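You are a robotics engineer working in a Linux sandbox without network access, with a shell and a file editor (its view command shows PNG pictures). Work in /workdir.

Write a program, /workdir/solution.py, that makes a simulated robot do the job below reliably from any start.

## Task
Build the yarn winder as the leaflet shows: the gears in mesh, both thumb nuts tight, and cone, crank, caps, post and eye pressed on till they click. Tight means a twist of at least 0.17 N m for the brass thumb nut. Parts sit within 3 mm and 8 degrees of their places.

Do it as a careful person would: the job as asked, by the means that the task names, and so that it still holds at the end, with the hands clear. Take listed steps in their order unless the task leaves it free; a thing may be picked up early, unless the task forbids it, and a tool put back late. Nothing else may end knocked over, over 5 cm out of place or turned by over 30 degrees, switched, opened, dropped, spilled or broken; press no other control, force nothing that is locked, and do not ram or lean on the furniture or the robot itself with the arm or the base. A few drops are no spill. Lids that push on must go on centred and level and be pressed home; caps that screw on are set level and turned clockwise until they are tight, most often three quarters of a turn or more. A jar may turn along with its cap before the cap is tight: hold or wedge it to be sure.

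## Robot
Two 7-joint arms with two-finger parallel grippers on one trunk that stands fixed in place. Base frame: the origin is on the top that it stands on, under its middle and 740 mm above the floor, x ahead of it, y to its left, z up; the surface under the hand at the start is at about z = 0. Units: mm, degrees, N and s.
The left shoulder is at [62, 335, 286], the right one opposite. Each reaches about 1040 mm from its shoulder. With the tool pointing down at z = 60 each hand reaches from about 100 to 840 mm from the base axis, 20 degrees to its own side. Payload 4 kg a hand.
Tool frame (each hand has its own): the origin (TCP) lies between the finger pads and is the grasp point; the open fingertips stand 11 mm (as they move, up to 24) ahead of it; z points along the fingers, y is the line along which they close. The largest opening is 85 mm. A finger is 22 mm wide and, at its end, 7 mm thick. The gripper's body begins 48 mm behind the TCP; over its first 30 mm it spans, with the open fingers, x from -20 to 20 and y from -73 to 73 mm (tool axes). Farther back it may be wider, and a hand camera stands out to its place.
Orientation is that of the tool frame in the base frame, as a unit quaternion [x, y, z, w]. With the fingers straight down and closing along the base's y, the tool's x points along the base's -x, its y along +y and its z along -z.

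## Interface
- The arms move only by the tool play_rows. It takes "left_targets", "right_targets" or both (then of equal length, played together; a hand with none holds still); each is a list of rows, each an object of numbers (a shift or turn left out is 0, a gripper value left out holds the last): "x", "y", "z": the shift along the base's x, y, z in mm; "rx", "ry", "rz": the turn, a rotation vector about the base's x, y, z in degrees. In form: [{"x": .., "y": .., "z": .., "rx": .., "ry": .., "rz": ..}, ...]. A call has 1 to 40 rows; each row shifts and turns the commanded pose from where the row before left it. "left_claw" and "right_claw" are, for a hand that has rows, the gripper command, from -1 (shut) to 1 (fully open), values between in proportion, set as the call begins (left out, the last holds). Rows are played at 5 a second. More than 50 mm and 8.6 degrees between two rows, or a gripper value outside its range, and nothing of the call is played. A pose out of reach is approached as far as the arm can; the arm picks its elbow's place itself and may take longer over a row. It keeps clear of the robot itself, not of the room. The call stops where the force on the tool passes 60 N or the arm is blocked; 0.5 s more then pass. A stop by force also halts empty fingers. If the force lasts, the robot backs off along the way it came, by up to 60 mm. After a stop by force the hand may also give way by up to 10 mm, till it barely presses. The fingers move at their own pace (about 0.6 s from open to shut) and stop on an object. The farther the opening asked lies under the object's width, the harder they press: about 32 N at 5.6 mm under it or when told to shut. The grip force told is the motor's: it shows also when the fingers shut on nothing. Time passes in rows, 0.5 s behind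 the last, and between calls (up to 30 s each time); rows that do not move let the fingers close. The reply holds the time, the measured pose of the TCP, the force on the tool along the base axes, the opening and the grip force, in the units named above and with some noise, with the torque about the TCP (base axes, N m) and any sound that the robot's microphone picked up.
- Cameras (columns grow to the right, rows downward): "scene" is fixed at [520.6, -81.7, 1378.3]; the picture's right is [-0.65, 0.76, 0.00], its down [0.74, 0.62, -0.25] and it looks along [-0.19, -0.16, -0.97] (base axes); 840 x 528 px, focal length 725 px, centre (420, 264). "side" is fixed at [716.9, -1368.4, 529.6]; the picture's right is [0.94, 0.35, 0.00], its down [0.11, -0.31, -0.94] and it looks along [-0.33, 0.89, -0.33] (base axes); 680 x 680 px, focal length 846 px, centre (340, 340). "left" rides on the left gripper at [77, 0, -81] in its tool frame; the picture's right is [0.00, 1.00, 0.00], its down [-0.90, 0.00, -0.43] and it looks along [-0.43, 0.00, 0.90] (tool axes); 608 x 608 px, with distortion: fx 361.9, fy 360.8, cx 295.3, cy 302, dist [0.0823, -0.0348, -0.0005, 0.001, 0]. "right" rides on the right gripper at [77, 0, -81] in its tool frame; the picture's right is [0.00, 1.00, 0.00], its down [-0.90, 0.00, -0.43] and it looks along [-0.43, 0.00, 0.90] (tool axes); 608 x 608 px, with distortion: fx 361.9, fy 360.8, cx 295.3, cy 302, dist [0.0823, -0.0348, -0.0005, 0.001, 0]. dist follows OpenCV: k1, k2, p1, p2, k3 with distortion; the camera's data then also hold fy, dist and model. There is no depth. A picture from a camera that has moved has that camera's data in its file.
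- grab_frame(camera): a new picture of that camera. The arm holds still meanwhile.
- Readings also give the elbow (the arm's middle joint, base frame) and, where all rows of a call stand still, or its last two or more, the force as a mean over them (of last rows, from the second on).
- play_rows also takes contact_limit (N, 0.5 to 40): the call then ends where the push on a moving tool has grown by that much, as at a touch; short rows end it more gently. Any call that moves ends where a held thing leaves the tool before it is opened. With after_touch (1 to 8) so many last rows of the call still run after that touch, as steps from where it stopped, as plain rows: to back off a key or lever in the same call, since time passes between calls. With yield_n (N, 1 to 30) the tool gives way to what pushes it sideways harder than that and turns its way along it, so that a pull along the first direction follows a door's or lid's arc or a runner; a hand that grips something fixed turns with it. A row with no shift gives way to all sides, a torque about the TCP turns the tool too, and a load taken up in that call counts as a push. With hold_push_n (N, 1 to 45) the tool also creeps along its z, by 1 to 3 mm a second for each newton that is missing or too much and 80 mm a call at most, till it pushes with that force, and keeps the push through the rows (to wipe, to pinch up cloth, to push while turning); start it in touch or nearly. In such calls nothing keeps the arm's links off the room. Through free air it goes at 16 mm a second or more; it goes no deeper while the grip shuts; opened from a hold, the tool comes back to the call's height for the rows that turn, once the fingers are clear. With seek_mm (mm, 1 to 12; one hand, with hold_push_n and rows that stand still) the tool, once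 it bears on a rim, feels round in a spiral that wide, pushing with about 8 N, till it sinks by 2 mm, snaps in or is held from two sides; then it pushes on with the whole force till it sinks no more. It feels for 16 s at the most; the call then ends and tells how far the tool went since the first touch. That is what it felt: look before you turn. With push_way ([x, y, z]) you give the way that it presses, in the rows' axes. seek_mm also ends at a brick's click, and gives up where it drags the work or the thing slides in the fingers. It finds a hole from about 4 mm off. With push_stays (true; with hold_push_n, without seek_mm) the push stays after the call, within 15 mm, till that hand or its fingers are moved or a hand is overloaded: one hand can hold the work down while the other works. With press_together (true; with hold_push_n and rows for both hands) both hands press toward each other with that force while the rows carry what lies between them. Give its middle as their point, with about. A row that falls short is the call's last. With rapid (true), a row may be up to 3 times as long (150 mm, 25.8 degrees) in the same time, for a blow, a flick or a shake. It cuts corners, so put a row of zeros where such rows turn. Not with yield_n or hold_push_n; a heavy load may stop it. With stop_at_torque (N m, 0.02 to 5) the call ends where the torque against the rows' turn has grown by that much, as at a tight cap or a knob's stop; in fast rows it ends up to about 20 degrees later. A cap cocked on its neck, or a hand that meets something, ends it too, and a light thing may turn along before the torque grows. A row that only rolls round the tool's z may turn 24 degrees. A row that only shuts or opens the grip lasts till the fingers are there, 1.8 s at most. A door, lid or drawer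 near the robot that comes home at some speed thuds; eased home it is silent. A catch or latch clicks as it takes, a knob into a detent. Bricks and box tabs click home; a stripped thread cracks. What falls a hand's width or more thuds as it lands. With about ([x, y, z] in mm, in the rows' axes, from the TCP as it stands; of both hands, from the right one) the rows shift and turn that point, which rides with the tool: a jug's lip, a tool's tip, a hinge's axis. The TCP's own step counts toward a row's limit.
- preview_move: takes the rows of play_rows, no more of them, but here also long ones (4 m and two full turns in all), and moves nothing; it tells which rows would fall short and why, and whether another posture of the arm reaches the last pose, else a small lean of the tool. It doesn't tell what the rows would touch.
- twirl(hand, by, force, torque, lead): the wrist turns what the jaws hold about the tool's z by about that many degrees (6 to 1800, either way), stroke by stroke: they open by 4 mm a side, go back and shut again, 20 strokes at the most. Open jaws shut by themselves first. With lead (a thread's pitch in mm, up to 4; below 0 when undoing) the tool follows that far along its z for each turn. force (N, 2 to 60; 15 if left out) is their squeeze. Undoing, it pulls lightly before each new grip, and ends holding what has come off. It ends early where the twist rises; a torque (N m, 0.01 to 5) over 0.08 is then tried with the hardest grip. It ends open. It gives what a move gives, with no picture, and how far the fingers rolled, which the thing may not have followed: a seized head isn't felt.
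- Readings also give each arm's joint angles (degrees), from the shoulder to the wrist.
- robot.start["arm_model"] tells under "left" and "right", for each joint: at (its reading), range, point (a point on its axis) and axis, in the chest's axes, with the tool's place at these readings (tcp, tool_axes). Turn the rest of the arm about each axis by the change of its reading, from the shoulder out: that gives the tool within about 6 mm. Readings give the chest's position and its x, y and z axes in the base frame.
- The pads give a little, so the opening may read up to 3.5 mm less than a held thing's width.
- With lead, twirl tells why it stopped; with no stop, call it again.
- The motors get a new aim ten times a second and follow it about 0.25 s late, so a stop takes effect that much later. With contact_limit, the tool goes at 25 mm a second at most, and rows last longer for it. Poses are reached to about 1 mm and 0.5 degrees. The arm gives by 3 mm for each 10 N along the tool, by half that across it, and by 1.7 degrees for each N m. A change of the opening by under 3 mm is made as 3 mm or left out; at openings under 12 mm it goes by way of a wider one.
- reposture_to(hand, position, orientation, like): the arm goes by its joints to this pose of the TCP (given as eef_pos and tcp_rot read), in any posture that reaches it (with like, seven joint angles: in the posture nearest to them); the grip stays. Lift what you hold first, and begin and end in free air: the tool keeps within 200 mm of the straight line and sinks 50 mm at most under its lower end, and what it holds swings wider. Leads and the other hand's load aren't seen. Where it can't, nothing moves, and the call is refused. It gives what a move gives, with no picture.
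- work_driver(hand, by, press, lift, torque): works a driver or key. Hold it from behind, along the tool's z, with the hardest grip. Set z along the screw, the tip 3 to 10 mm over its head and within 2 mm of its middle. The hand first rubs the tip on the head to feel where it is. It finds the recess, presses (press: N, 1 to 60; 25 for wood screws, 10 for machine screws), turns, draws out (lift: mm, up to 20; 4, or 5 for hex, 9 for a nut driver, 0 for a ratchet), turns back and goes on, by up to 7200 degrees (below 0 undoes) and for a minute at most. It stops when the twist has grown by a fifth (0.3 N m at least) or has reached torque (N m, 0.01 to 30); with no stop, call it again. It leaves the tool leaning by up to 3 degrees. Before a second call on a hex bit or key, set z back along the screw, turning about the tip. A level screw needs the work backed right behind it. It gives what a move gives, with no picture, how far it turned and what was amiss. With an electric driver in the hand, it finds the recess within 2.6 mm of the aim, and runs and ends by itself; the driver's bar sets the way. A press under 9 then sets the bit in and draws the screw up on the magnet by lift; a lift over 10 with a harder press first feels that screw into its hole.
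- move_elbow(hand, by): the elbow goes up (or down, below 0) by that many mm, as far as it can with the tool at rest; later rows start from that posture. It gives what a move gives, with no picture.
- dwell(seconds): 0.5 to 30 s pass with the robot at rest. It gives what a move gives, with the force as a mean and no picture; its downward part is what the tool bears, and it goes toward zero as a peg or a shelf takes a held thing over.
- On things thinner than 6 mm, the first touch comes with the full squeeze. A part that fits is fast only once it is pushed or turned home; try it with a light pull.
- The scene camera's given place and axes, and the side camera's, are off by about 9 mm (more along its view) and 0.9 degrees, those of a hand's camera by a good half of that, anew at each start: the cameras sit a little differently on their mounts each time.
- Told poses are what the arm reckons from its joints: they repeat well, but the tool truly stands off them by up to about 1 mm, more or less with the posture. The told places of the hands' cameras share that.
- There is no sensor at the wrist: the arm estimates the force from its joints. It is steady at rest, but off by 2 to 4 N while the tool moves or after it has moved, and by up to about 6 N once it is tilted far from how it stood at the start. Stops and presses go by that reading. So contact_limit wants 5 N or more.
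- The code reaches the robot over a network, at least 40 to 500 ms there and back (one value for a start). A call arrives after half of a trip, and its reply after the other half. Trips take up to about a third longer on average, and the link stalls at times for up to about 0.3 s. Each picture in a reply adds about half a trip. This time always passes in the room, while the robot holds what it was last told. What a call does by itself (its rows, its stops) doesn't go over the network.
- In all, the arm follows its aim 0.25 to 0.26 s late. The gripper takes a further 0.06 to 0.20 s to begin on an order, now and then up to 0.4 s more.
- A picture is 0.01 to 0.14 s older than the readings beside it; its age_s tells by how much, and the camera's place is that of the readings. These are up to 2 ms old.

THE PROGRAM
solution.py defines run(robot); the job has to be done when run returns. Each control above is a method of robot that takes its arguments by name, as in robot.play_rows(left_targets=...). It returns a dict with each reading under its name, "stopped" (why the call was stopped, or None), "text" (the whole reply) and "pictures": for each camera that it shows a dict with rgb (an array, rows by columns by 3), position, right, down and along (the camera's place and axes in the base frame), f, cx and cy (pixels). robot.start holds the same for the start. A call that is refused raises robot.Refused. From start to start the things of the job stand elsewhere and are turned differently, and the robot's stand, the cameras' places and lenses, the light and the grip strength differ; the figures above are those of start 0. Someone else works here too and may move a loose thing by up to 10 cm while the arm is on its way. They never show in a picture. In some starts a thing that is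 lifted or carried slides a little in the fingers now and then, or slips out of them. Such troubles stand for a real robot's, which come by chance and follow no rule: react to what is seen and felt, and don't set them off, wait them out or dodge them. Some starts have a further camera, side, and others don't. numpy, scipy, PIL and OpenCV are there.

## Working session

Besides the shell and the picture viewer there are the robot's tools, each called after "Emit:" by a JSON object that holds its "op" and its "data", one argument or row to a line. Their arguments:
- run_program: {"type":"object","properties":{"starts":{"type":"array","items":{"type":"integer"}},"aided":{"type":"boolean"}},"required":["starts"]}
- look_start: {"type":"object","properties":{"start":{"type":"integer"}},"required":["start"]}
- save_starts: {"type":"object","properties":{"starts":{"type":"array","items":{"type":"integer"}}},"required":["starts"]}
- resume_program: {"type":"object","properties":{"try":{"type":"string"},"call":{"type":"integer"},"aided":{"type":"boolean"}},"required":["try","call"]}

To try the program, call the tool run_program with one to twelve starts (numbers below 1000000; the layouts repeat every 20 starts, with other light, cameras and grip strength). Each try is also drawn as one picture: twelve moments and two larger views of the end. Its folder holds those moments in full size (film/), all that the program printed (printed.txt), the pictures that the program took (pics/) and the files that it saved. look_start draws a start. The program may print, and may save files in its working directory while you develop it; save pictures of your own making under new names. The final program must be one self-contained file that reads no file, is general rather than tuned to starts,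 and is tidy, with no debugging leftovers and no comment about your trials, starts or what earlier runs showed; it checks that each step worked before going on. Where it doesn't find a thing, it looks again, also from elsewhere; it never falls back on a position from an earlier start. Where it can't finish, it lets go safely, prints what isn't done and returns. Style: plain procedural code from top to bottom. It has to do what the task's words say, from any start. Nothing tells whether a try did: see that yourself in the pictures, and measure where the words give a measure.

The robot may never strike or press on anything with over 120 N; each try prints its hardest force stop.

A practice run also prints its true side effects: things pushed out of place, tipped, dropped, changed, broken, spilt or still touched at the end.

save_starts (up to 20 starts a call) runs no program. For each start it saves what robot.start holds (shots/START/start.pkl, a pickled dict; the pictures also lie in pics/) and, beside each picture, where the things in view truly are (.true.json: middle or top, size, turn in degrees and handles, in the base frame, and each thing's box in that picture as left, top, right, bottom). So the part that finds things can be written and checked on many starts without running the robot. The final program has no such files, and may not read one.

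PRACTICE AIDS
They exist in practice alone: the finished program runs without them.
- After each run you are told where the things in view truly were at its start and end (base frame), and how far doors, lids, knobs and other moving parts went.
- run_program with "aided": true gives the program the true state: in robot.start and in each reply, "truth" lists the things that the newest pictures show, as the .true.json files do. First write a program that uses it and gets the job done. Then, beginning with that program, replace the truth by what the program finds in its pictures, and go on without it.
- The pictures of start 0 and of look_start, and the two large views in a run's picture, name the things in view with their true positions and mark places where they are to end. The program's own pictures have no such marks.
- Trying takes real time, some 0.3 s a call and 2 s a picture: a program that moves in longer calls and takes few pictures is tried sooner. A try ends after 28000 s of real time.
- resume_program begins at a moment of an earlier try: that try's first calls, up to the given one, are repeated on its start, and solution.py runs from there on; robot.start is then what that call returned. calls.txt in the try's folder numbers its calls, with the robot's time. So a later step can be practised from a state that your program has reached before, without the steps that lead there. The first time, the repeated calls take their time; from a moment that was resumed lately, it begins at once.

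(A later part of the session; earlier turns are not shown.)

```bash
cd /workdir && cat src/e_motion.py; cat ik.py; cat fake.py
```

```text
# ---------------------------------------------------------------- moving

HEIGHTS = (110, 150, 200, 250, 310, 380)
STYLES = ((0, 0), (1, 1), (2, 2), (3, 2), (2, 3), (4, 4))
PARKING = ((430, 340, 0), (300, 430, 0), (210, 560, -15))


def listen(reply):
    world.click_heard |= any(sound in reply["text"].partition("heard:")[2] for sound in ("snap", "click"))


def command(control, **arguments):
    """Calls a control of the robot and keeps its readings. Returns why it stopped early, or None."""
    world.now = getattr(world.robot, control)(**arguments)
    world.calls += 1; note_call(control, arguments)  #D
    listen(world.now)
    for h in HANDS if len(world.things) > 4 and not control == "preview_move" else []:  #D
        if link_room(h, joints(h)) < 5 and world.calls % 1 == 0 and vars(world).get("lr") != round(link_room(h, joints(h))): world.lr = round(link_room(h, joints(h))); log("LINKS", h, world.lr, joints(h))  #D
    if world.now["stopped"] and "as much as was asked" not in world.now["stopped"] and "amount asked" not in world.now["stopped"] and "bears again" not in world.now["stopped"]: log("   stopped:", control, world.now["stopped"])  #D
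    if "sound" in world.now["text"] or "heard" in world.now["text"]: log("   SOUND", said())  #D
    for thing in world.things:
        if thing.hand:
            thing.T = tool(thing.hand) @ thing.in_hand
            if opening(thing.hand) < 0.6 * thing.width:
                lose(thing)
                raise Setback(f"the {thing.kind} slipped out of the fingers")
    return world.now["stopped"]


def lose(part):
    """Takes a part off the map and notes where to begin the search for it."""
    world.things, world.last_seen = all_but(part), part.T[:3, 3]


def held_by(hand):
    return next((thing for thing in world.things if thing.hand == hand), None)


def as_rows(steps):
    return [dict(zip(("x", "y", "z", "rx", "ry", "rz"), map(float, step))) for step in steps]


def play(hand, steps, width=None, **options):
    """Plays steps of the tool, with the jaws told to go to a width. Returns why it stopped early, or None."""
    if width is not None:
        options[hand + "_claw"] = float(np.clip(width / 42.5 - 1, -1, 1))
    for i in range(0, len(steps), 40):
        stopped = command("play_rows", **{hand + "_targets": as_rows(steps[i:i + 40])}, **options)
        if stopped:
            return stopped
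    return None


def still(count):
    return [np.zeros(6)] * count


def steps_along(start, poses, pace):
    """The fewest allowed steps through a dense list of poses."""
    steps, reached, previous = [], start, start
    for T in poses:
        step = step_between(reached, T)
        if norm(step[:3]) > pace or norm(step[3:]) > 8.3:
            steps.append(step_between(reached, previous))
            reached = previous
        previous = T
    return steps + [step_between(reached, previous)]


def go_straight(hand, goal, width=None, pace=30, **options):
    start = tool(hand)
    poses = [start] + line(start, goal, pace, 8)
    return play(hand, [step_between(a, b) for a, b in zip(poses, poses[1:])], width, **options)


def set_jaws(hand, width):
    play(hand, still(1), width)


def room_at(hand, T, cloud, width):
    """How much room the hand and its load have at pose T."""
    boxes, load = hand_boxes(width), held_by(hand)
    room = min(clearance(boxes, T, cloud), above_table(boxes, T) + 3)
    if load:
        boxes, at = part_boxes(load.kind), T @ load.in_hand
        room = min(room, clearance(boxes, at, cloud), above_table(boxes, at) + 3)
    return room


def joint_path(hand, q1, q2):
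    count = int(np.abs(q2 - q1).sum() / 2) + 2
    Q = np.linspace(q1, q2, count)
    return Q, list(forward(world.arms[hand], Q)[2])


def over(hand, T, height, style):
    """A pose at a height over T. From style 1 on the fingers point down; the later styles draw the hand in."""
    outward = (T[:3, 3] - world.arms[hand].shoulder) * (1, 1, 0)
    least, most = ((0, 2000), (0, 2000), (320, 520), (320, 330), (200, 210))[style]
    shift = unit(outward) * (np.clip(norm(outward), least, most) - norm(outward))
    turn = unit(np.cross(T[:3, 2], (0, 0, -1))) * (180 - lean(T)) * (style > 0)
    return stepped(T, np.r_[shift[:2], max(height - T[2, 3], 0), turn])


def posture_from(hand, q, T):
    """The posture that grows out of q on a short way to pose T, or None where that meets a joint's end."""
    arm, Q = world.arms[hand], q[None]
    for between in line(forward(arm, Q)[2][0], T, 120, 30):
        Q, exact = converge(arm, Q, between)
    return Q[0] if exact[0] and joint_room(arm, Q).min() > -4 and abs(Q[0, 6] - q[6]) < 180 else None


def is_free(hand, poses, cloud, width):
    """Whether a path keeps its distance from all things; near its ends it may be as close as they are."""
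    ends = [(T, room_at(hand, T, cloud, width)) for T in (poses[0], poses[-1])]
    for T in poses[2::2]:
        needed = min([18] + [room - 2 + 0.1 * norm(T[:2, 3] - end[:2, 3]) for end, room in ends])
        if room_at(hand, T, cloud, width) < needed:
            return False
    return True


def headroom(T, width):
    """How close the hand comes to what stands tall on its way straight up from pose T."""
    return min(clearance(hand_boxes(width), raised(T, height), world.tall) for height in (60, 120, 190, 260))


def in_the_open(hand, T, cloud, width):
    """Pose T, or where something overhangs it, a pose beside it from which the way up is free."""
    if headroom(T, width) < 24:
        for distance, way in itertools.product((30, 70, 130, 200), range(0, 360, 45)):
            aside = pose(apply(spin(way), (distance, 0, distance / 4))) @ T
            if (headroom(aside, width) >= 24 and room_at(hand, aside, cloud, width) >= 12 and len(postures(hand, aside))
                    and is_free(hand, [T] + line(T, aside, 10), cloud, width)):
                return aside
    return T


def arms_apart(hand, q):
    return cdist(links(hand, q)[2:], links(other_hand(hand), joints(other_hand(hand)))).min()


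def kept_low(hand, poses, cloud, width):
    """The same way with a load, but no higher than is needed to pass over things."""
    poses = poses[:-1:2] + poses[-1:]
    heights = np.array([T[2, 3] for T in poses])
    needed, least = heights.copy(), heights[[0, -1]].min()
    for i in range(1, len(poses) - 1):
        while needed[i] > least and room_at(hand, raised(poses[i], needed[i] - 10 - heights[i]), cloud, width) > 25:
            needed[i] -= 10
    way = np.cumsum([0] + [norm(step_between(a, b) * (1, 1, 0, 1, 1, 1)) for a, b in zip(poses, poses[1:])])
    needed = np.clip(np.max(needed - 1.5 * np.abs(way[:, None] - way), axis=1), least, heights)
    poses = [raised(T, change) for T, change in zip(poses, needed - heights)]
    return [T for a, b in zip(poses, poses[1:]) for T in line(a, b, 10, 2)]


def routes(hand, goal, cloud, width):
    """Yields ways to the goal as lists of legs: out, up, across with the joints turning evenly, down and in."""
    start, arm, tried = tool(hand), world.arms[hand], []
    step = step_between(start, goal)
    if norm(step[:3]) < 200 and norm(step[3:]) < 50:
        yield [line(start, goal, 10, 2)]
    outside = [in_the_open(hand, T, cloud, width) for T in (start, goal)]
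    low, high = sorted(min(T[2, 3], 400) for T in outside)
    heights = [high] + sorted((z for z in HEIGHTS if z > low and abs(z - high) > 15), key=lambda z: (z < high, abs(z - high)))
    for styles, height in itertools.product(STYLES, heights):
        ends = np.array([over(hand, T, height, style) for T, style in zip(outside, styles)])
        if any(np.abs(ends - earlier).max() < 0.05 for earlier in tried):
            continue
        tried.append(ends)
        first, last = posture_from(hand, joints(hand), ends[0]), postures(hand, ends[1])
        if first is None or not len(last):
            continue
        for q in last[np.argsort(strain(arm, last) + 0.3 * np.abs(last - first).sum(axis=1))][:2]:
            Q, across = joint_path(hand, first, q)
            final = posture_from(hand, q, goal)
            if final is None:
                continue
            gap = min(130, arms_apart(hand, joints(hand)) - 10, arms_apart(hand, final) - 10)
            room = min(0, link_room(hand, joints(hand)) - 5)
            if all(link_room(hand, between) > room and arms_apart(hand, between) > gap for between in Q[::10]):
                across = [raised(T, max(height - T[2, 3], 0)) for T in across[1:-1]] + [ends[1]]
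                out, back_in = line(start, outside[0], 10, 2), line(outside[1], goal, 10, 2)
                up, down = line(outside[0], ends[0], 10, 2), line(ends[1], outside[1], 10, 2)
                if held_by(hand):
                    yield [out, kept_low(hand, out[-1:] + up + across + down, cloud, width), back_in]
                yield [out, up, across, down, back_in]


def is_in_reach(hand, steps):
    """Asks the robot whether it can follow the steps."""
    poses = list(itertools.accumulate(steps, stepped, initial=tool(hand)))
    poses = [poses[i] for i in np.unique(np.linspace(0, len(steps), 41).round().astype(int))]
    rows = as_rows([step_between(a, b) for a, b in zip(poses, poses[1:])])
    text = world.robot.preview_move(**{hand + "_targets": rows})["text"]
    world.calls += 1  #D
    if "short" in text: log("   preview:", text[:300])  #D
    return "short" not in text


def is_at(hand, goal):
    step = step_between(tool(hand), goal)
    return norm(step[:3]) < 5 and norm(step[3:]) < 3


def play_route(hand, steps, width):
    """Plays a way through the air. An elbow that may stray to the wall is watched and brought up again."""
    count = 40 if off_wall(world.arms[hand].shoulder) > 480 else 3
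    for i in range(0, len(steps), count):
        stopped = play(hand, steps[i:i + count], width)
        upright = postures(hand, tool(hand))[:1]
        if len(upright) and off_wall(links(hand, joints(hand))[5]) < min(140, off_wall(links(hand, upright[0])[5]) - 15):
            before = joints(hand), off_wall(links(hand, joints(hand))[5])  #D
            command("move_elbow", hand=hand, by=100)
            log("   elbow", hand, before[0].round(), round(before[1]), "to", joints(hand).round(), round(off_wall(links(hand, joints(hand))[5])))  #D
        if stopped:
            return


def follow_route(hand, goal, width):
    cloud, widest, tries = obstacles(), max(opening(hand), width or 0), 0
    for legs in routes(hand, goal, cloud, widest):
        if not is_free(hand, [tool(hand)] + [T for leg in legs for T in leg], cloud, widest):
            continue
        steps, start = [], tool(hand)
        for leg in legs:
            if norm(step_between(start, leg[-1])) > 0.01 or len(leg) > 1:
                steps += steps_along(start, leg, 28 if held_by(hand) else 45) + still(1)
            start = leg[-1]
        if not steps:
            return True
        if is_in_reach(hand, steps):
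            play_route(hand, steps, width)
            return is_at(hand, goal)
        tries += 1
        if tries == 8:
            break
    return False


def change_posture(hand):
    """Takes the arm back into its easiest posture, high up and well off the wall."""
    foot, high = world.arms[hand].shoulder * (1, 1, 0), over(hand, tool(hand), 380, 1)
    for azimuth in sorted(range(-84, 85, 14), key=lambda azimuth: abs(azimuth - heading(high[:3, 3] - foot))):
        home = pose(foot) @ spin(azimuth) @ pointing((420, 0, 380), 180)
        q = easiest_posture(hand, home)
        if q is None or off_wall(home[:3, 3]) < 320 or arms_apart(hand, q) < 200:
            continue
        if any(follow_route(hand, T, None) for T in (home, pose(home[:3, 3] - high[:3, 3]) @ high)):
            if np.abs(joints(hand) - q).max() < 20:
                return True
            log("   reposture", hand, joints(hand).round(), q.round())  #D
            try:
                return not command("reposture_to", hand=hand, position=home[:3, 3].tolist(), like=q.tolist(),
                                   orientation=Rotation.from_matrix(home[:3, :3]).as_quat().tolist())
            except world.robot.Refused as e:
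                log("   refused", e)  #D
                return False
    return False


def travel(hand, goal, width=None):
    """Takes the tool to a pose in free air. Tells whether it got there."""
    q = easiest_posture(hand, goal)
    if q is None:
        return False
    world.last_hand = hand
    make_way(other_hand(hand), np.vstack([links(hand, between) for between in np.linspace(joints(hand), q, 5)]))
    if follow_route(hand, goal, width):
        room, best_room = joint_room(world.arms[hand], np.array([joints(hand), q])).min(axis=1)
        if np.abs(joints(hand) - q).max() > 45: log("   posture", hand, joints(hand).round(), q.round())  #D
        if room > min(best_room - 8, 6):
            return True
    return change_posture(hand) and follow_route(hand, goal, width) or is_at(hand, goal)


def make_way(hand, points):
    """Parks an idle arm if it is near the points that the other arm is about to pass."""
    def distance(q):
        return cdist(links(hand, q)[2:], points).min()

    now = distance(joints(hand))
    if now > 250:
        return
    shoulder, cloud, choices = world.arms[hand].shoulder, obstacles(), []
    for azimuth, (radius, height, tilt) in itertools.product(range(-80, 121, 20), PARKING):
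        T = pose(shoulder * (1, 1, 0)) @ spin(azimuth * np.sign(shoulder[1])) @ pointing((radius, 0, height), 180, tilt)
        q = easiest_posture(hand, T)
        if q is not None and distance(q) > now + 20 and room_at(hand, T, cloud, 85) >= 25:
            choices.append((min(distance(q), 330) + 0.1 * (radius - abs(azimuth - 80)), T))
    for _, T in sorted(choices, key=lambda choice: -choice[0])[:8]:
        if follow_route(hand, T, None):
            return
exec(open('solution.py').read().split('import time as _time')[0])
import pickle,glob,sys
np.set_printoptions(precision=1,suppress=True,linewidth=200)
def moves(d):
    f=open(d+'/moves.pkl','rb'); M=[]
    while True:
        try: M.append(pickle.load(f))
        except EOFError: return M
def jac(arm,q):
    p,a,T=forward(arm,q[None]); p,a=p[0],a[0]
    return np.c_[np.cross(a,p[7]-p[:7])/1000,a].T,T[0],p
def swivel(arm,q):
    p=forward(arm,q[None])[0][0]; s,e,w=p[1],p[3],p[5]; ah=unit(w-s); up=unit(np.array([0,0,1])-ah*ah[2]); v=e-s
    return np.degrees(np.arctan2(v@np.cross(ah,up),v@up))
def simulate(arm,q,rows,W=np.ones(7),null=None,sub=3):
    T=forward(arm,q[None])[2][0]; q=q.copy()
    for r in rows:
        st=np.array([r[k] for k in ('x','y','z','rx','ry','rz')])
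        for i in range(sub):
            T=stepped(T,st/sub)
            for it in range(2):
                J,N,_=jac(arm,q); e=step_between(N,T); e=np.r_[e[:3]/1000,np.radians(e[3:])]
                P=(J/W).T@inv(J/W@J.T+1e-5*np.eye(6)); q+=np.degrees(P@e)
                if null and not it: q+=(np.eye(7)-P@J)@null(arm,q)/sub
    return q
def samples(runs):
    for d in runs:
        M=moves(d); arms=pickle.load(open(glob.glob(d+'/state_*')[0],'rb'))['arms']
        for a,b in zip(M,M[1:]):
            if b[0]=='play_rows' and not b[3]:
                h='left' if 'left_targets' in b[1] else 'right'
                yield d,h,arms[h],a[2][h][0],b[1][h+'_targets'],b[2][h][0],b[2][h][1],b[4]-a[4],a[2][other_hand(h)][0]
if __name__=='__main__':
    for d,h,arm,q0,rows,q1,T,dt,_ in list(samples(['runs/031_start'+sys.argv[1]]))[int(sys.argv[2]):int(sys.argv[3])]:
        q=simulate(arm,q0,rows)
        print(h[0],len(rows),'%.1f'%dt,T[:3,3].round(),q1.round(),'sw %.0f->%.0f model %.0f'%(swivel(arm,q0),swivel(arm,q1),swivel(arm,q)),(q1-q).round())
"""offline planner test: python3 fake.py layout[,layout..] [drop kind attitude-index x y]"""
import pickle,sys,time,os
exec(open('solution.py').read())
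LOG=[]
def log(*a):
    LOG.append(' '.join(map(str,a)))
    if os.environ.get('V'): print('   ',LOG[-1][:200])
def keep(*a): pass
def note_call(*a): pass
def save_state(n): pass
def readings(h): return ''
def said(): return ''
class Fake:
    class Refused(Exception): pass
    def __init__(s,start): s.start=start; s.q={h:np.array(start[h+'_joint angles'],float) for h in HANDS}; s.w={h:85. for h in HANDS}; s.t=0
    def reply(s,stopped=None):
        r={'stopped':stopped,'text':'','time':s.t}
        for h in HANDS:
            T=forward(world.arms[h],s.q[h][None])[2][0]
            r[h+'_eef_pos']=T[:3,3]; r[h+'_tcp_rot']=Rotation.from_matrix(T[:3,:3]).as_quat(); r[h+'_joint angles']=s.q[h]; r[h+'_gripper_width']=s.w[h]
        return r
    def meets(s,h,q):
        d=lambda q:cdist(links(h,q)[2:],links(other_hand(h),s.q[other_hand(h)])).min()
        return d(q)<135 and d(q)<d(s.q[h])-3
    def walk(s,h,rows):
        arm=world.arms[h]; q=s.q[h]; T=forward(arm,q[None])[2][0]
        for r in rows:
            G=stepped(T,np.array([r[k] for k in ('x','y','z','rx','ry','rz')]))
            for B in line(T,G,60,12):
                Q,ok=converge(arm,q[None],B); Q=q+wrap(Q-q); P=postures(h,B)
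                if len(P):
                    i=np.argmin(np.abs(P-Q).sum(axis=1)+0.3*strain(arm,P))
                    if np.abs(P[i]-Q[0]).max()<45: Q,ok=P[i][None],[True]
                if not ok[0] or joint_room(arm,Q).min()<-2: return q,'short: reach'
                if s.meets(h,Q[0]): return q,'short: other arm'
                q=Q[0]
            T=G
        return q,None
    def play_rows(s,**k):
        h='left' if 'left_targets' in k else 'right'
        s.q[h],why=s.walk(h,k[h+'_targets']); s.t+=0.5+len(k[h+'_targets'])/5
        if h+'_claw' in k: s.w[h]=(k[h+'_claw']+1)*42.5
        if held_by(h): s.w[h]=held_by(h).width
        return s.reply(why)
    def preview_move(s,**k):
        h='left' if 'left_targets' in k else 'right'
        return {'text':s.walk(h,k[h+'_targets'])[1] or 'ok'}
    def move_elbow(s,hand,by):
        s.q[hand]=postures(hand,tool(hand))[np.argmin(np.abs(postures(hand,tool(hand))-s.q[hand]).sum(axis=1)+3*strain(world.arms[hand],postures(hand,tool(hand))))]; return s.reply()
    def reposture_to(s,hand,position,orientation,like):
        if any(s.meets(hand,q) for q in np.linspace(s.q[hand],like,8)[-1:]): raise s.Refused('other arm')
        s.q[hand]=np.array(like); s.t+=5; return s.reply()
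def photograph(h): return None
def remember_scene(): pass
def look_at_loose_part(p,v): pass
def look_at_held_part(p,v): pass
def look_at_winder(v): pass
def look_at_support(s,v): pass
_set_jaws=set_jaws
def set_jaws(h,w):
    if w==0 and GRIP: world.robot.w[h]=GRIP[0]; world.now=world.robot.reply()
    else: _set_jaws(h,w)
GRIP=[]; _grip=grip
def grip(part,hand,grasp):
    GRIP[:]=[grasp.hold.width]; _grip(part,hand,grasp); GRIP[:]=[]
def work_down(part,step,seat):
    G=raised(seat,6*(step.fit=="thread"))@inv(part.in_hand); go_straight(part.hand,G); return is_at(part.hand,G)
def push(h,f,**k): world.click_heard=True
def screw_down(part,step,seat,hand):
    T=tool(part.hand); go_straight(part.hand,T@spin(step.sweep)); ok=is_at(part.hand,T@spin(step.sweep)); go_straight(part.hand,T); return ok
def height_as_seen(part,step,seat,hand):
    part.hand,part.T,world.built[step.name]=None,seat,part; set_jaws(hand,part.width+8); go_straight(hand,raised(tool(hand),50)); return 0
def load(n):
    start=pickle.load(open(f'shots/{n}/start.pkl','rb')); things=pickle.load(open(f'v/map{n}.pkl','rb')); robot=Fake(start)
    src=open('solution.py').read(); init=src[src.index('    vars(world).update(robot=robot'):src.index('    world.calls, world.shots')]
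    exec(init.strip(),globals(),{'robot':robot}); world.calls,world.shots=0,[]
    world.arms={h:read_arm(start,h) for h in HANDS}; world.now=robot.reply()
    for k,T in things:
        t=add_thing(k,T)
        if k=='eye' and lean(T)>10: t.T=raised(T,-apply(T,SHAPES[k].corners)[:,2].min())
        if k=='base': world.base=world.built['base']=t
        if k=='leaflet': world.leaflet=t
    L=world.leaflet.T; lay_out_room(); world.leaflet.T=L; note_room(); LOG.clear()
import builtins,io,contextlib
def go(steps):
    t0=time.time(); res='OK'
    with contextlib.redirect_stdout(sys.stdout if os.environ.get('V') else io.StringIO()):
        try:
            for step in steps: build(step)
        except DeadEnd as e: res=f'DEAD {e}'
    step=''; notes=[]
    for l in LOG:
        if l.startswith('STEP'): step=l[5:].split(' call')[0][:-2]
        if l.startswith('SETBACK'): notes.append(step+':'+l[8:])
    det={}
    for l in LOG:
        if l.startswith('detour'): k=l.split(' left')[0].split(' right')[0][7:]; det[k]=det.get(k,0)+1
    cnt={x:notes.count(x) for x in notes}
    return f"{res} cpu {time.time()-t0:.0f} t {world.robot.t:.0f} prev-short {sum('short' in l for l in LOG)} repost {sum('reposture' in l for l in LOG)} detours {det} {cnt or ''}"
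if __name__=='__main__':
    for n in sys.argv[1].split(','):
        load(int(n)); print(n,go(STEPS),flush=True)
```

```bash
cd /workdir && cat src/b_shapes.py src/c_vision.py
```

```text
# ---------------------------------------------------------------- shapes of the parts

def rectangle(a, b, corner=0.0):
    if not corner:
        return np.array([[a, -b], [a, b], [-a, b], [-a, -b]], float)
    half = np.array([[a, corner - b], [a, b - corner], [a - corner, b], [corner - a, b]], float)
    return np.vstack([half, -half])


def loft(*levels, x=0.0, y=0.0):
    """A convex solid from (outline, height) levels; a single level is a mark on a face."""
    return np.array([np.c_[outline, np.full(len(outline), z)] for outline, z in levels]) + (x, y, 0)


def lathe(*levels, x=0.0, sides=24):
    angle = np.arange(sides) * 2 * np.pi / sides
    circle = np.c_[np.cos(angle), np.sin(angle)] * (1 + 2.5 / sides ** 2)
    return loft(*[(circle * radius, z) for radius, z in levels], x=x)


def rod(radius, low, high, chamfer=0.0, x=0.0):
    if not chamfer:
        return lathe((radius, low), (radius, high), x=x, sides=32)
    return lathe((radius, low), (radius, high - 1.5 * chamfer), (radius - chamfer, high), x=x)


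def prism(outline, low, high):
    return loft((outline, low), (outline, high))


def peg(half, low, high, chamfer, x=0.0, y=0.0):
    side, top = rectangle(half, half), rectangle(half - chamfer, half - chamfer)
    return loft((side, low), (side, high - 2 * chamfer), (top, high), x=x, y=y)


def toothed(count, root, tip, low, high, phase=0):
    middle = root + 0.55 * (tip - root)
    tooth = np.array([[root - 1, -1.6], [middle, -1.4], [tip, -0.6], [tip, 0.6], [middle, 1.4], [root - 1, 1.6]])
    teeth = [apply(spin(phase + 360 * i / count), prism(tooth, low, high)) for i in range(count)]
    return [rod(root, low, high)] + teeth


def hole(radius, z, x=0.0):
    return lathe((radius, z), x=x)


def underside(mark):
    return mark[:, ::-1]


def skin(solid, spacing):
    """Points all over the sides and the top of a solid."""
    solid = np.concatenate([solid, 0 * solid[-1:] + solid[-1].mean(axis=0)])
    rings = np.vstack([np.linspace(a, b, int(norm(b - a, axis=1).max() / spacing) + 2) for a, b in zip(solid, solid[1:])])
    after = np.roll(rings, -1, axis=1)
    return np.linspace(rings, after, int(norm(after - rings, axis=2).max() / spacing) + 2).reshape(-1, 3)


def make_shape(solids, marks=()):
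    """Points along all edges with the faces beside them, and the planes that bound each solid."""
    edges, planes = [], []
    for index, piece in enumerate([*solids, *marks]):
        after = np.roll(piece, -1, axis=1)
        centre = piece[-1].mean(axis=0)
        top = np.broadcast_to(unit(np.cross(piece[-1] - centre, after[-1] - centre).sum(axis=0)), piece[:1].shape)
        if len(piece) == 1:
            edges += [(a, b, top[0, 0], top[0, 0], True, -1) for a, b in zip(piece[0], after[0])]
            continue
        side = unit(np.cross(after[:-1] - piece[:-1], piece[1:] - piece[:-1]))
        faces = np.concatenate([-top, side, top])
        rims, ribs = (piece, after, faces[:-1], faces[1:]), (piece[:-1], piece[1:], np.roll(side, 1, axis=1), side)
        for group, blunt in ((rims, 0.82), (ribs, 0.6)):
            edges += [(a, b, m, n, m @ n < blunt, index) for a, b, m, n in zip(*[g.reshape(-1, 3) for g in group])]
        normals = np.vstack([side.reshape(-1, 3), -top[0, 0], top[0, 0]])
        anchors = np.vstack([piece[:-1].reshape(-1, 3), piece[0, 0], piece[-1, 0]])
        planes.append(np.c_[normals, -np.sum(normals * anchors, axis=1)])
    a, b, face1, face2, sharp, owner = map(np.array, zip(*edges))
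    counts = np.maximum(np.round(norm(b - a, axis=1) / 1.5), 1).astype(int)
    edge = np.repeat(np.arange(len(a)), counts)
    points = a[edge] + (b - a)[edge] * np.concatenate([(np.arange(n) + 0.5) / n for n in counts])[:, None]
    corners = np.vstack([solid.reshape(-1, 3) for solid in solids])
    middle = (corners.min(axis=0) + corners.max(axis=0)) / 2
    radius = norm(corners - middle, axis=1).max()
    spacing = np.clip(radius / 12, 4, 10)
    cloud = np.vstack([corners, points] + [skin(solid, spacing) for solid in solids])
    cloud = cloud[np.unique(np.round(cloud / spacing), axis=0, return_index=True)[1]]
    volumes = [np.ptp(solid, axis=(0, 1)).prod() for solid in solids]
    hulls = [skin(solid, 15) if radius > 150 else solid.reshape(-1, 3) for solid in solids]
    return Record(hulls=hulls, corners=corners, points=points, along=unit(b - a)[edge], face1=face1[edge],
                  face2=face2[edge], sharp=sharp[edge], owner=owner[edge], planes=np.vstack(planes),
                  first_plane=np.cumsum([0] + [len(p) for p in planes[:-1]]), cloud=cloud, middle=middle, radius=radius,
                  centroid=np.average([solid.mean(axis=(0, 1)) for solid in solids], axis=0, weights=volumes))


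AXLES = (-31, 8, 50)
STUDS = (-62, 92)
POST_PEG = (-94, 22)
CRANK_PIN = 34
CRANK_OUTLINE = np.array([[42.9, -3.8], [42.9, 3.8], [39, 8.2], [-5.4, 14], [-12.9, 8.1], [-12.9, -8.1],
                          [-5.4, -14], [39, -8.2]])
EYE_RING = pose((0, 0, 22.2), (0, 90, 0))
SHEET = pose((0, 2.1, 3.7), (-29.5, 0, 0))
PANELS = [apply(SHEET @ pose((80.9 * (column - 2), 0, 51.7 + 87.9 * row), (90, 0, 0)), loft((rectangle(40.45, 43.95), 0)))
          for column in range(5) for row in range(3) if (column + row) % 2 == 0]
PINS = [rod(3.9, 14, 44, 0.7, x) for x in AXLES] + [rod(2.85, 14, 66, 0.5, x) for x in STUDS]
SHAPES = {
    "base": make_shape([prism(rectangle(110, 40, 9), 2.4, 14), peg(4.9, 14, 28.5, 0.7, *POST_PEG), *PINS]),
    "pins": make_shape(PINS),
    "bush": make_shape([rod(9.8, 0, 2.4), rod(6.3, 2.4, 26.8)], [hole(4.1, 26.8), underside(hole(4.3, 0))]),
    "pinion": make_shape(toothed(10, 11.8, 17.4, 0, 9.7, 18) + [rod(10, 9.7, 54.2), peg(5.85, 54.2, 65, 1.25)],
                         [underside(hole(6.8, 0))]),
    "double gear": make_shape(toothed(16, 20.75, 26.35, 0, 9.8) + toothed(10, 11.7, 17.4, 9.8, 20.9, 18)
                              + [rod(9.9, 20.9, 37, 1.3)], [underside(hole(6.8, 0))]),
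    "drive gear": make_shape(toothed(18, 23.8, 29.3, 11.4, 21) + [rod(10, 0, 54.2), peg(5.85, 54.2, 65, 1.25)],
                             [underside(hole(6.8, 0))]),
    "spacer": make_shape([rod(7.9, 0, 32)], [hole(3.3, 32), underside(hole(3.3, 0))]),
    "bridge": make_shape([prism(rectangle(90, 16, 6), 0, 8)],
                         [hole(3.65, 8, x - 15) for x in STUDS] + [hole(10.6, 8, x - 15) for x in AXLES]),
    "nut": make_shape([rod(7, 0, 4), rod(12.5, 4, 14)], [hole(2.95, 14), underside(hole(2.95, 0))]),
    "platter": make_shape([rod(27.9, 0, 10.6), rod(11.9, 10.6, 26.8, 1.35)]),
    "cone": make_shape([lathe((21, 0), (14, 69.7), sides=32), rod(4.9, 69.7, 77.7, 1)], [underside(hole(12.2, 0))]),
    "green cap": make_shape([lathe((13.9, 0), (13.9, 7), (13.1, 12.1), (7, 14), sides=32)], [underside(hole(5.2, 0))]),
    "crank": make_shape([prism(CRANK_OUTLINE, 0, 13), rod(3.86, 13, 44.9, 1, CRANK_PIN)],
                        [loft((rectangle(6.35, 6.35), 13)), underside(loft((rectangle(6.35, 6.35), 0)))]),
    "grip": make_shape([rod(9.9, 0, 24)], [hole(4.25, 24), underside(hole(4.25, 0))]),
    "end cap": make_shape([lathe((8, 0), (8, 9.7), (5.1, 12.8))], [underside(hole(4.1, 0))]),
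    "post": make_shape([prism(rectangle(10, 10, 2.6), 0, 19.6), prism(rectangle(6.9, 6.9, 2.1), 19.6, 91.7),
                        peg(3.7, 91.7, 101, 0.8)], [underside(loft((rectangle(5.2, 5.2), 0)))]),
    "eye": make_shape([prism(rectangle(7.9, 7.9, 1.9), 0, 14), apply(EYE_RING, lathe((9.4, -2.25), (9.4, 2.25)))],
                      [apply(EYE_RING, hole(4.9, 2.25)), apply(EYE_RING, underside(hole(4.9, -2.25))),
                       underside(loft((rectangle(4, 4), 0)))]),
    "leaflet": make_shape([apply(SHEET, prism(rectangle(211.5, 1.5) + (0, 1.5), 0, 300)),
                           prism(rectangle(211.5, 94) + (0, 101), 0, 2),
                           loft((rectangle(125, 60) + (0, 90), 2), (rectangle(125, 2) + (0, 108), 175))], PANELS),
    "rest": make_shape([prism(rectangle(5, 25) + (x, 0), 0, 12) for x in (-54, 54)] + [prism(rectangle(50, 5), 0, 3)]),
    "pole": make_shape([rod(50, 0, 45), rod(36, 45, 88), prism(rectangle(100, 28) - (20, 0), 88, 110),
                        rod(18, 110, 900) - np.array([0, 240])[:, None, None] * (1, 0, 0)]),
    "foot": make_shape([rod(53, 0, 200), lathe((53, 200), (72, 240), (72, 345))]),
}
# ---------------------------------------------------------------- measuring in pictures

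def make_view(name, picture):
    axes = np.stack([picture["right"], picture["down"], picture["along"]], axis=1)
    told = pose(picture["position"], Rotation.from_matrix(axes).as_rotvec(degrees=True))
    smooth = cv2.GaussianBlur(picture["rgb"].astype(np.float32) / 255, (0, 0), 0.6)
    lens = np.array([[picture["f"], 0, picture["cx"]], [0, picture.get("fy", picture["f"]), picture["cy"]], [0, 0, 1]])
    view = Record(name=name, told=told, lens=lens, dist=np.array(picture.get("dist", np.zeros(5)), float),
                  rgb=picture["rgb"], lab=cv2.cvtColor(smooth, cv2.COLOR_RGB2Lab), size=np.array(smooth.shape[1::-1]),
                  clear=np.ones(smooth.shape[:2], np.uint8))
    if name in HANDS:
        view.tool, view.opening = tool(name), opening(name)
        mask_fingers(view)
    return view


def photograph(name):
    reply = world.robot.grab_frame(camera=name)
    listen(reply)
    view = make_view(name, reply["pictures"][name])
    note_shot(view, reply)  #D
    return view


def camera(view, mount=None):
    """The camera's pose, corrected for the way it sits on its mount."""
    mount = world.mounts.get(view.name, np.zeros(6)) if mount is None else mount
    return view.told @ pose(mount[:3], mount[3:])


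def project(view, points, mount=None):
    local = apply(inv(camera(view, mount)), points)
    flat = local[..., :2] / np.maximum(local[..., 2:], 5)
    k1, k2, p1, p2, k3 = view.dist
    r = np.minimum(np.sum(flat ** 2, axis=-1, keepdims=True), 2)
    gain = 1 + r * (k1 + r * (k2 + r * k3)) + 2 * np.clip(flat, -1.5, 1.5) @ [[p2], [p1]]
    return (flat * gain + r * (p2, p1)) * np.diag(view.lens)[:2] + view.lens[:2, 2]


def on_level(view, pixels, height):
    """Where the rays through these pixels meet a level plane."""
    C = camera(view)
    flat = cv2.undistortPoints(np.array(pixels, float).reshape(-1, 1, 2), view.lens, view.dist)[:, 0]
    rays = np.c_[flat, np.ones(len(flat))] @ C[:3, :3].T
    return C[:3, 3] + rays * (height - C[2, 3]) / np.minimum(rays[:, 2:], -0.02)


def paint(view, image, solids, value, corner=0):
    """Draws convex clouds of points into an image that begins at a corner pixel of the view."""
    points, C = np.vstack(solids), camera(view)
    pixels = np.round((project(view, points) - corner) * 8).astype(np.int32)
    ahead, ends = (points - C[:3, 3]) @ C[:3, 2] > 5, np.cumsum([len(solid) for solid in solids])[:-1]
    for outline, kept in zip(np.split(pixels, ends), np.split(ahead, ends)):
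        if kept.sum() > 2:
            cv2.fillConvexPoly(image, cv2.convexHull(outline[kept]), value, shift=3)
    return image


def mask_fingers(view):
    signs = np.array(list(itertools.product((-1, 1), repeat=3)))
    boxes = finger_boxes(view.opening) + [box((-22, 22), (-80, 80), (-90, -55))]
    solids = [apply(view.tool, each[:3] + signs * each[3:6]) for each in boxes]
    view.clear = cv2.erode(paint(view, np.ones_like(view.clear), solids, 0), np.ones((5, 5)))


def sample(image, pixels):
    pixels = np.float32(pixels)
    values = cv2.remap(image, pixels.reshape(len(pixels), -1, 2), None, cv2.INTER_LINEAR, borderMode=cv2.BORDER_REPLICATE)
    return values.reshape(pixels.shape[:-1] + image.shape[2:])


def in_sight(view, pixels, border=6):
    inside = np.all((pixels > border) & (pixels < view.size - border), axis=-1)
    index = np.clip(np.round(pixels).astype(int), 0, view.size - 1)
    return inside & (view.clear[index[..., 1], index[..., 0]] > 0)


def hidden(shape, eye, points, owner=None):
    """Which points lie behind a solid of the shape, seen from the eye (all in the shape's frame)."""
    rays = unit(points - eye)
    offset = shape.middle - eye
    near = np.flatnonzero(norm(np.cross(rays, offset), axis=1) < shape.radius)
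    result = np.zeros(len(points), bool)
    if len(near):
        at_point = points[near] @ shape.planes[:, :3].T + shape.planes[:, 3] + 0.15
        change = shape.planes[:, :3] @ eye + shape.planes[:, 3] + 0.15 - at_point
        crossing = -at_point / np.where(np.abs(change) < 1e-9, 1e-9, change)
        enters = np.maximum.reduceat(np.where(change < 0, crossing, 0), shape.first_plane, axis=1)
        leaves = np.minimum.reduceat(np.where(change < 0, 1, crossing), shape.first_plane, axis=1)
        hit = np.maximum(enters, 0) < np.minimum(leaves, 1)
        if owner is not None:
            hit &= owner[near, None] != np.arange(hit.shape[1])
        result[near] = hit.any(axis=1)
    return result


def visible_edges(view, things, others):
    """The points on the things' edges that the view should show: also their pixels, normals and foreshortening."""
    eye = camera(view)[:3, 3]
    points, along = [], []
    for thing in things:
        shape, local_eye = SHAPES[thing.kind], apply(inv(thing.T), eye)
        sight = local_eye - shape.points
        front1, front2 = np.sum(shape.face1 * sight, axis=1) > 0, np.sum(shape.face2 * sight, axis=1) > 0
        index = np.flatnonzero((front1 != front2) | (front1 & shape.sharp))
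        index = index[in_sight(view, project(view, apply(thing.T, shape.points[index])))]
        index = index[~hidden(shape, local_eye, shape.points[index], shape.owner[index])]
        for other in [*things, *others]:
            if other is not thing and len(index):
                back = inv(other.T)
                index = index[~hidden(SHAPES[other.kind], apply(back, eye), apply(back @ thing.T, shape.points[index]))]
        points.append(apply(thing.T, shape.points[index]))
        along.append(shape.along[index] @ thing.T[:3, :3].T)
    points, along = np.vstack(points), np.vstack(along)
    pixels = project(view, points)
    tangent = unit(project(view, points + 0.5 * along) - pixels)
    return points, pixels, tangent[:, ::-1] * (1, -1), norm(np.cross(along, unit(points - eye)), axis=1)


def nearest_edges(image, pixels, normals, reach):
    """For each pixel: how far along its normal an edge lies in the image, and how clear that edge is."""
    steps = np.arange(-reach - 1, reach + 1.1, 0.5)
    across = pixels[:, None] + steps[:, None] * normals[:, None]
    profile = sum(sample(image, across + k * normals[:, None, ::-1] * (1, -1)) for k in (-1, 0, 1)) / 3
    slope = norm(profile[:, 2:] - profile[:, :-2], axis=2)
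    inner = slope[:, 1:-1]
    peak = (inner >= slope[:, 2:]) & (inner >= slope[:, :-2])
    best = np.argmax(peak * inner / (inner + 6) * np.exp(-(steps[2:-2] / reach) ** 2), axis=1)
    rows = np.arange(len(best))
    before, top, after = (slope[rows, best + i] for i in range(3))
    offset = steps[best + 2] + 0.25 * (before - after) / np.minimum(before - 2 * top + after, -1e-6)
    return np.clip(offset, -reach - 1, reach + 1), peak[rows, best] * top ** 2 / (top ** 2 + 9)


def fit_edges(things, views, spread, reaches=(5, 3, 2, 1.5), frame=None, others=(), calibrate=False, layer="lab"):
    """Finds the motion that lays the things' edges on those of the pictures, and a score from 0 to 1.

    spread: how far they may be off, in shifts and turns along the axes of frame (level axes if left out).
    With calibrate, the mount of the views' camera is corrected as well.
    """
    frame = pose(things[0].T[:3, 3]) if frame is None else frame
    name = views[0].name
    first_mount = world.mounts.get(name, np.zeros(6))
    spread = np.r_[spread, np.array([5, 5, 5, 0.6, 0.6, 0.6]) * calibrate]
    free = np.flatnonzero(spread)
    x = np.zeros(12)
    score = 0.0

    def motion(x):
        return frame @ pose(x[:3], x[3:6]) @ inv(frame)

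    def misses(x):
        mount = first_mount + x[6:] if calibrate else None
        return np.concatenate([np.sum((project(view, apply(motion(x), points), mount) - found) * normals, axis=1)
                               for view, points, found, normals in seen])

    for reach in reaches:
        seen, weights = [], []
        moved = [Record(kind=thing.kind, T=motion(x) @ thing.T) for thing in things]
        for view in views:
            points, pixels, normals, length = visible_edges(view, moved, others)
            if len(points) >= 8:
                offset, weight = nearest_edges(getattr(view, layer), pixels, normals, reach)
                seen.append((view, apply(inv(motion(x)), points), pixels + normals * offset[:, None], normals))
                weights.append([weight * length, length])
        if not seen:
            return np.eye(4), 0.0
        clarity, length = np.hstack(weights)
        miss = misses(x)
        slopes = np.stack([(misses(x + 0.01 * np.eye(12)[i]) - miss) / 0.01 for i in free], axis=1)
        prior = 1 / spread[free] ** 2
        change = np.zeros(len(free))
        for width in (1, 0.6, 0.4, 0.3):
            weight = clarity / (1 + ((miss + slopes @ change) / (width * reach)) ** 2) ** 2
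            change = -np.linalg.solve(slopes.T @ (slopes * weight[:, None]) + np.diag(prior),
                                      slopes.T @ (weight * miss) + prior * x[free])
        x[free] += change
        score = np.sum(clarity * np.exp(-(miss + slopes @ change) ** 2)) / length.sum()
        if calibrate:
            world.mounts[name] = first_mount + x[6:]
    return motion(x), score


def all_but(*things):
    return [thing for thing in world.things if all(thing is not skipped for skipped in things)]


def fit_thing(thing, views, spread, start=None, **options):
    """The pose of one thing in the pictures, and its score."""
    start = thing.T if start is None else start
    motion, score = fit_edges([Record(kind=thing.kind, T=start)], views, spread, others=all_but(thing), **options)
    return motion @ start, score
```

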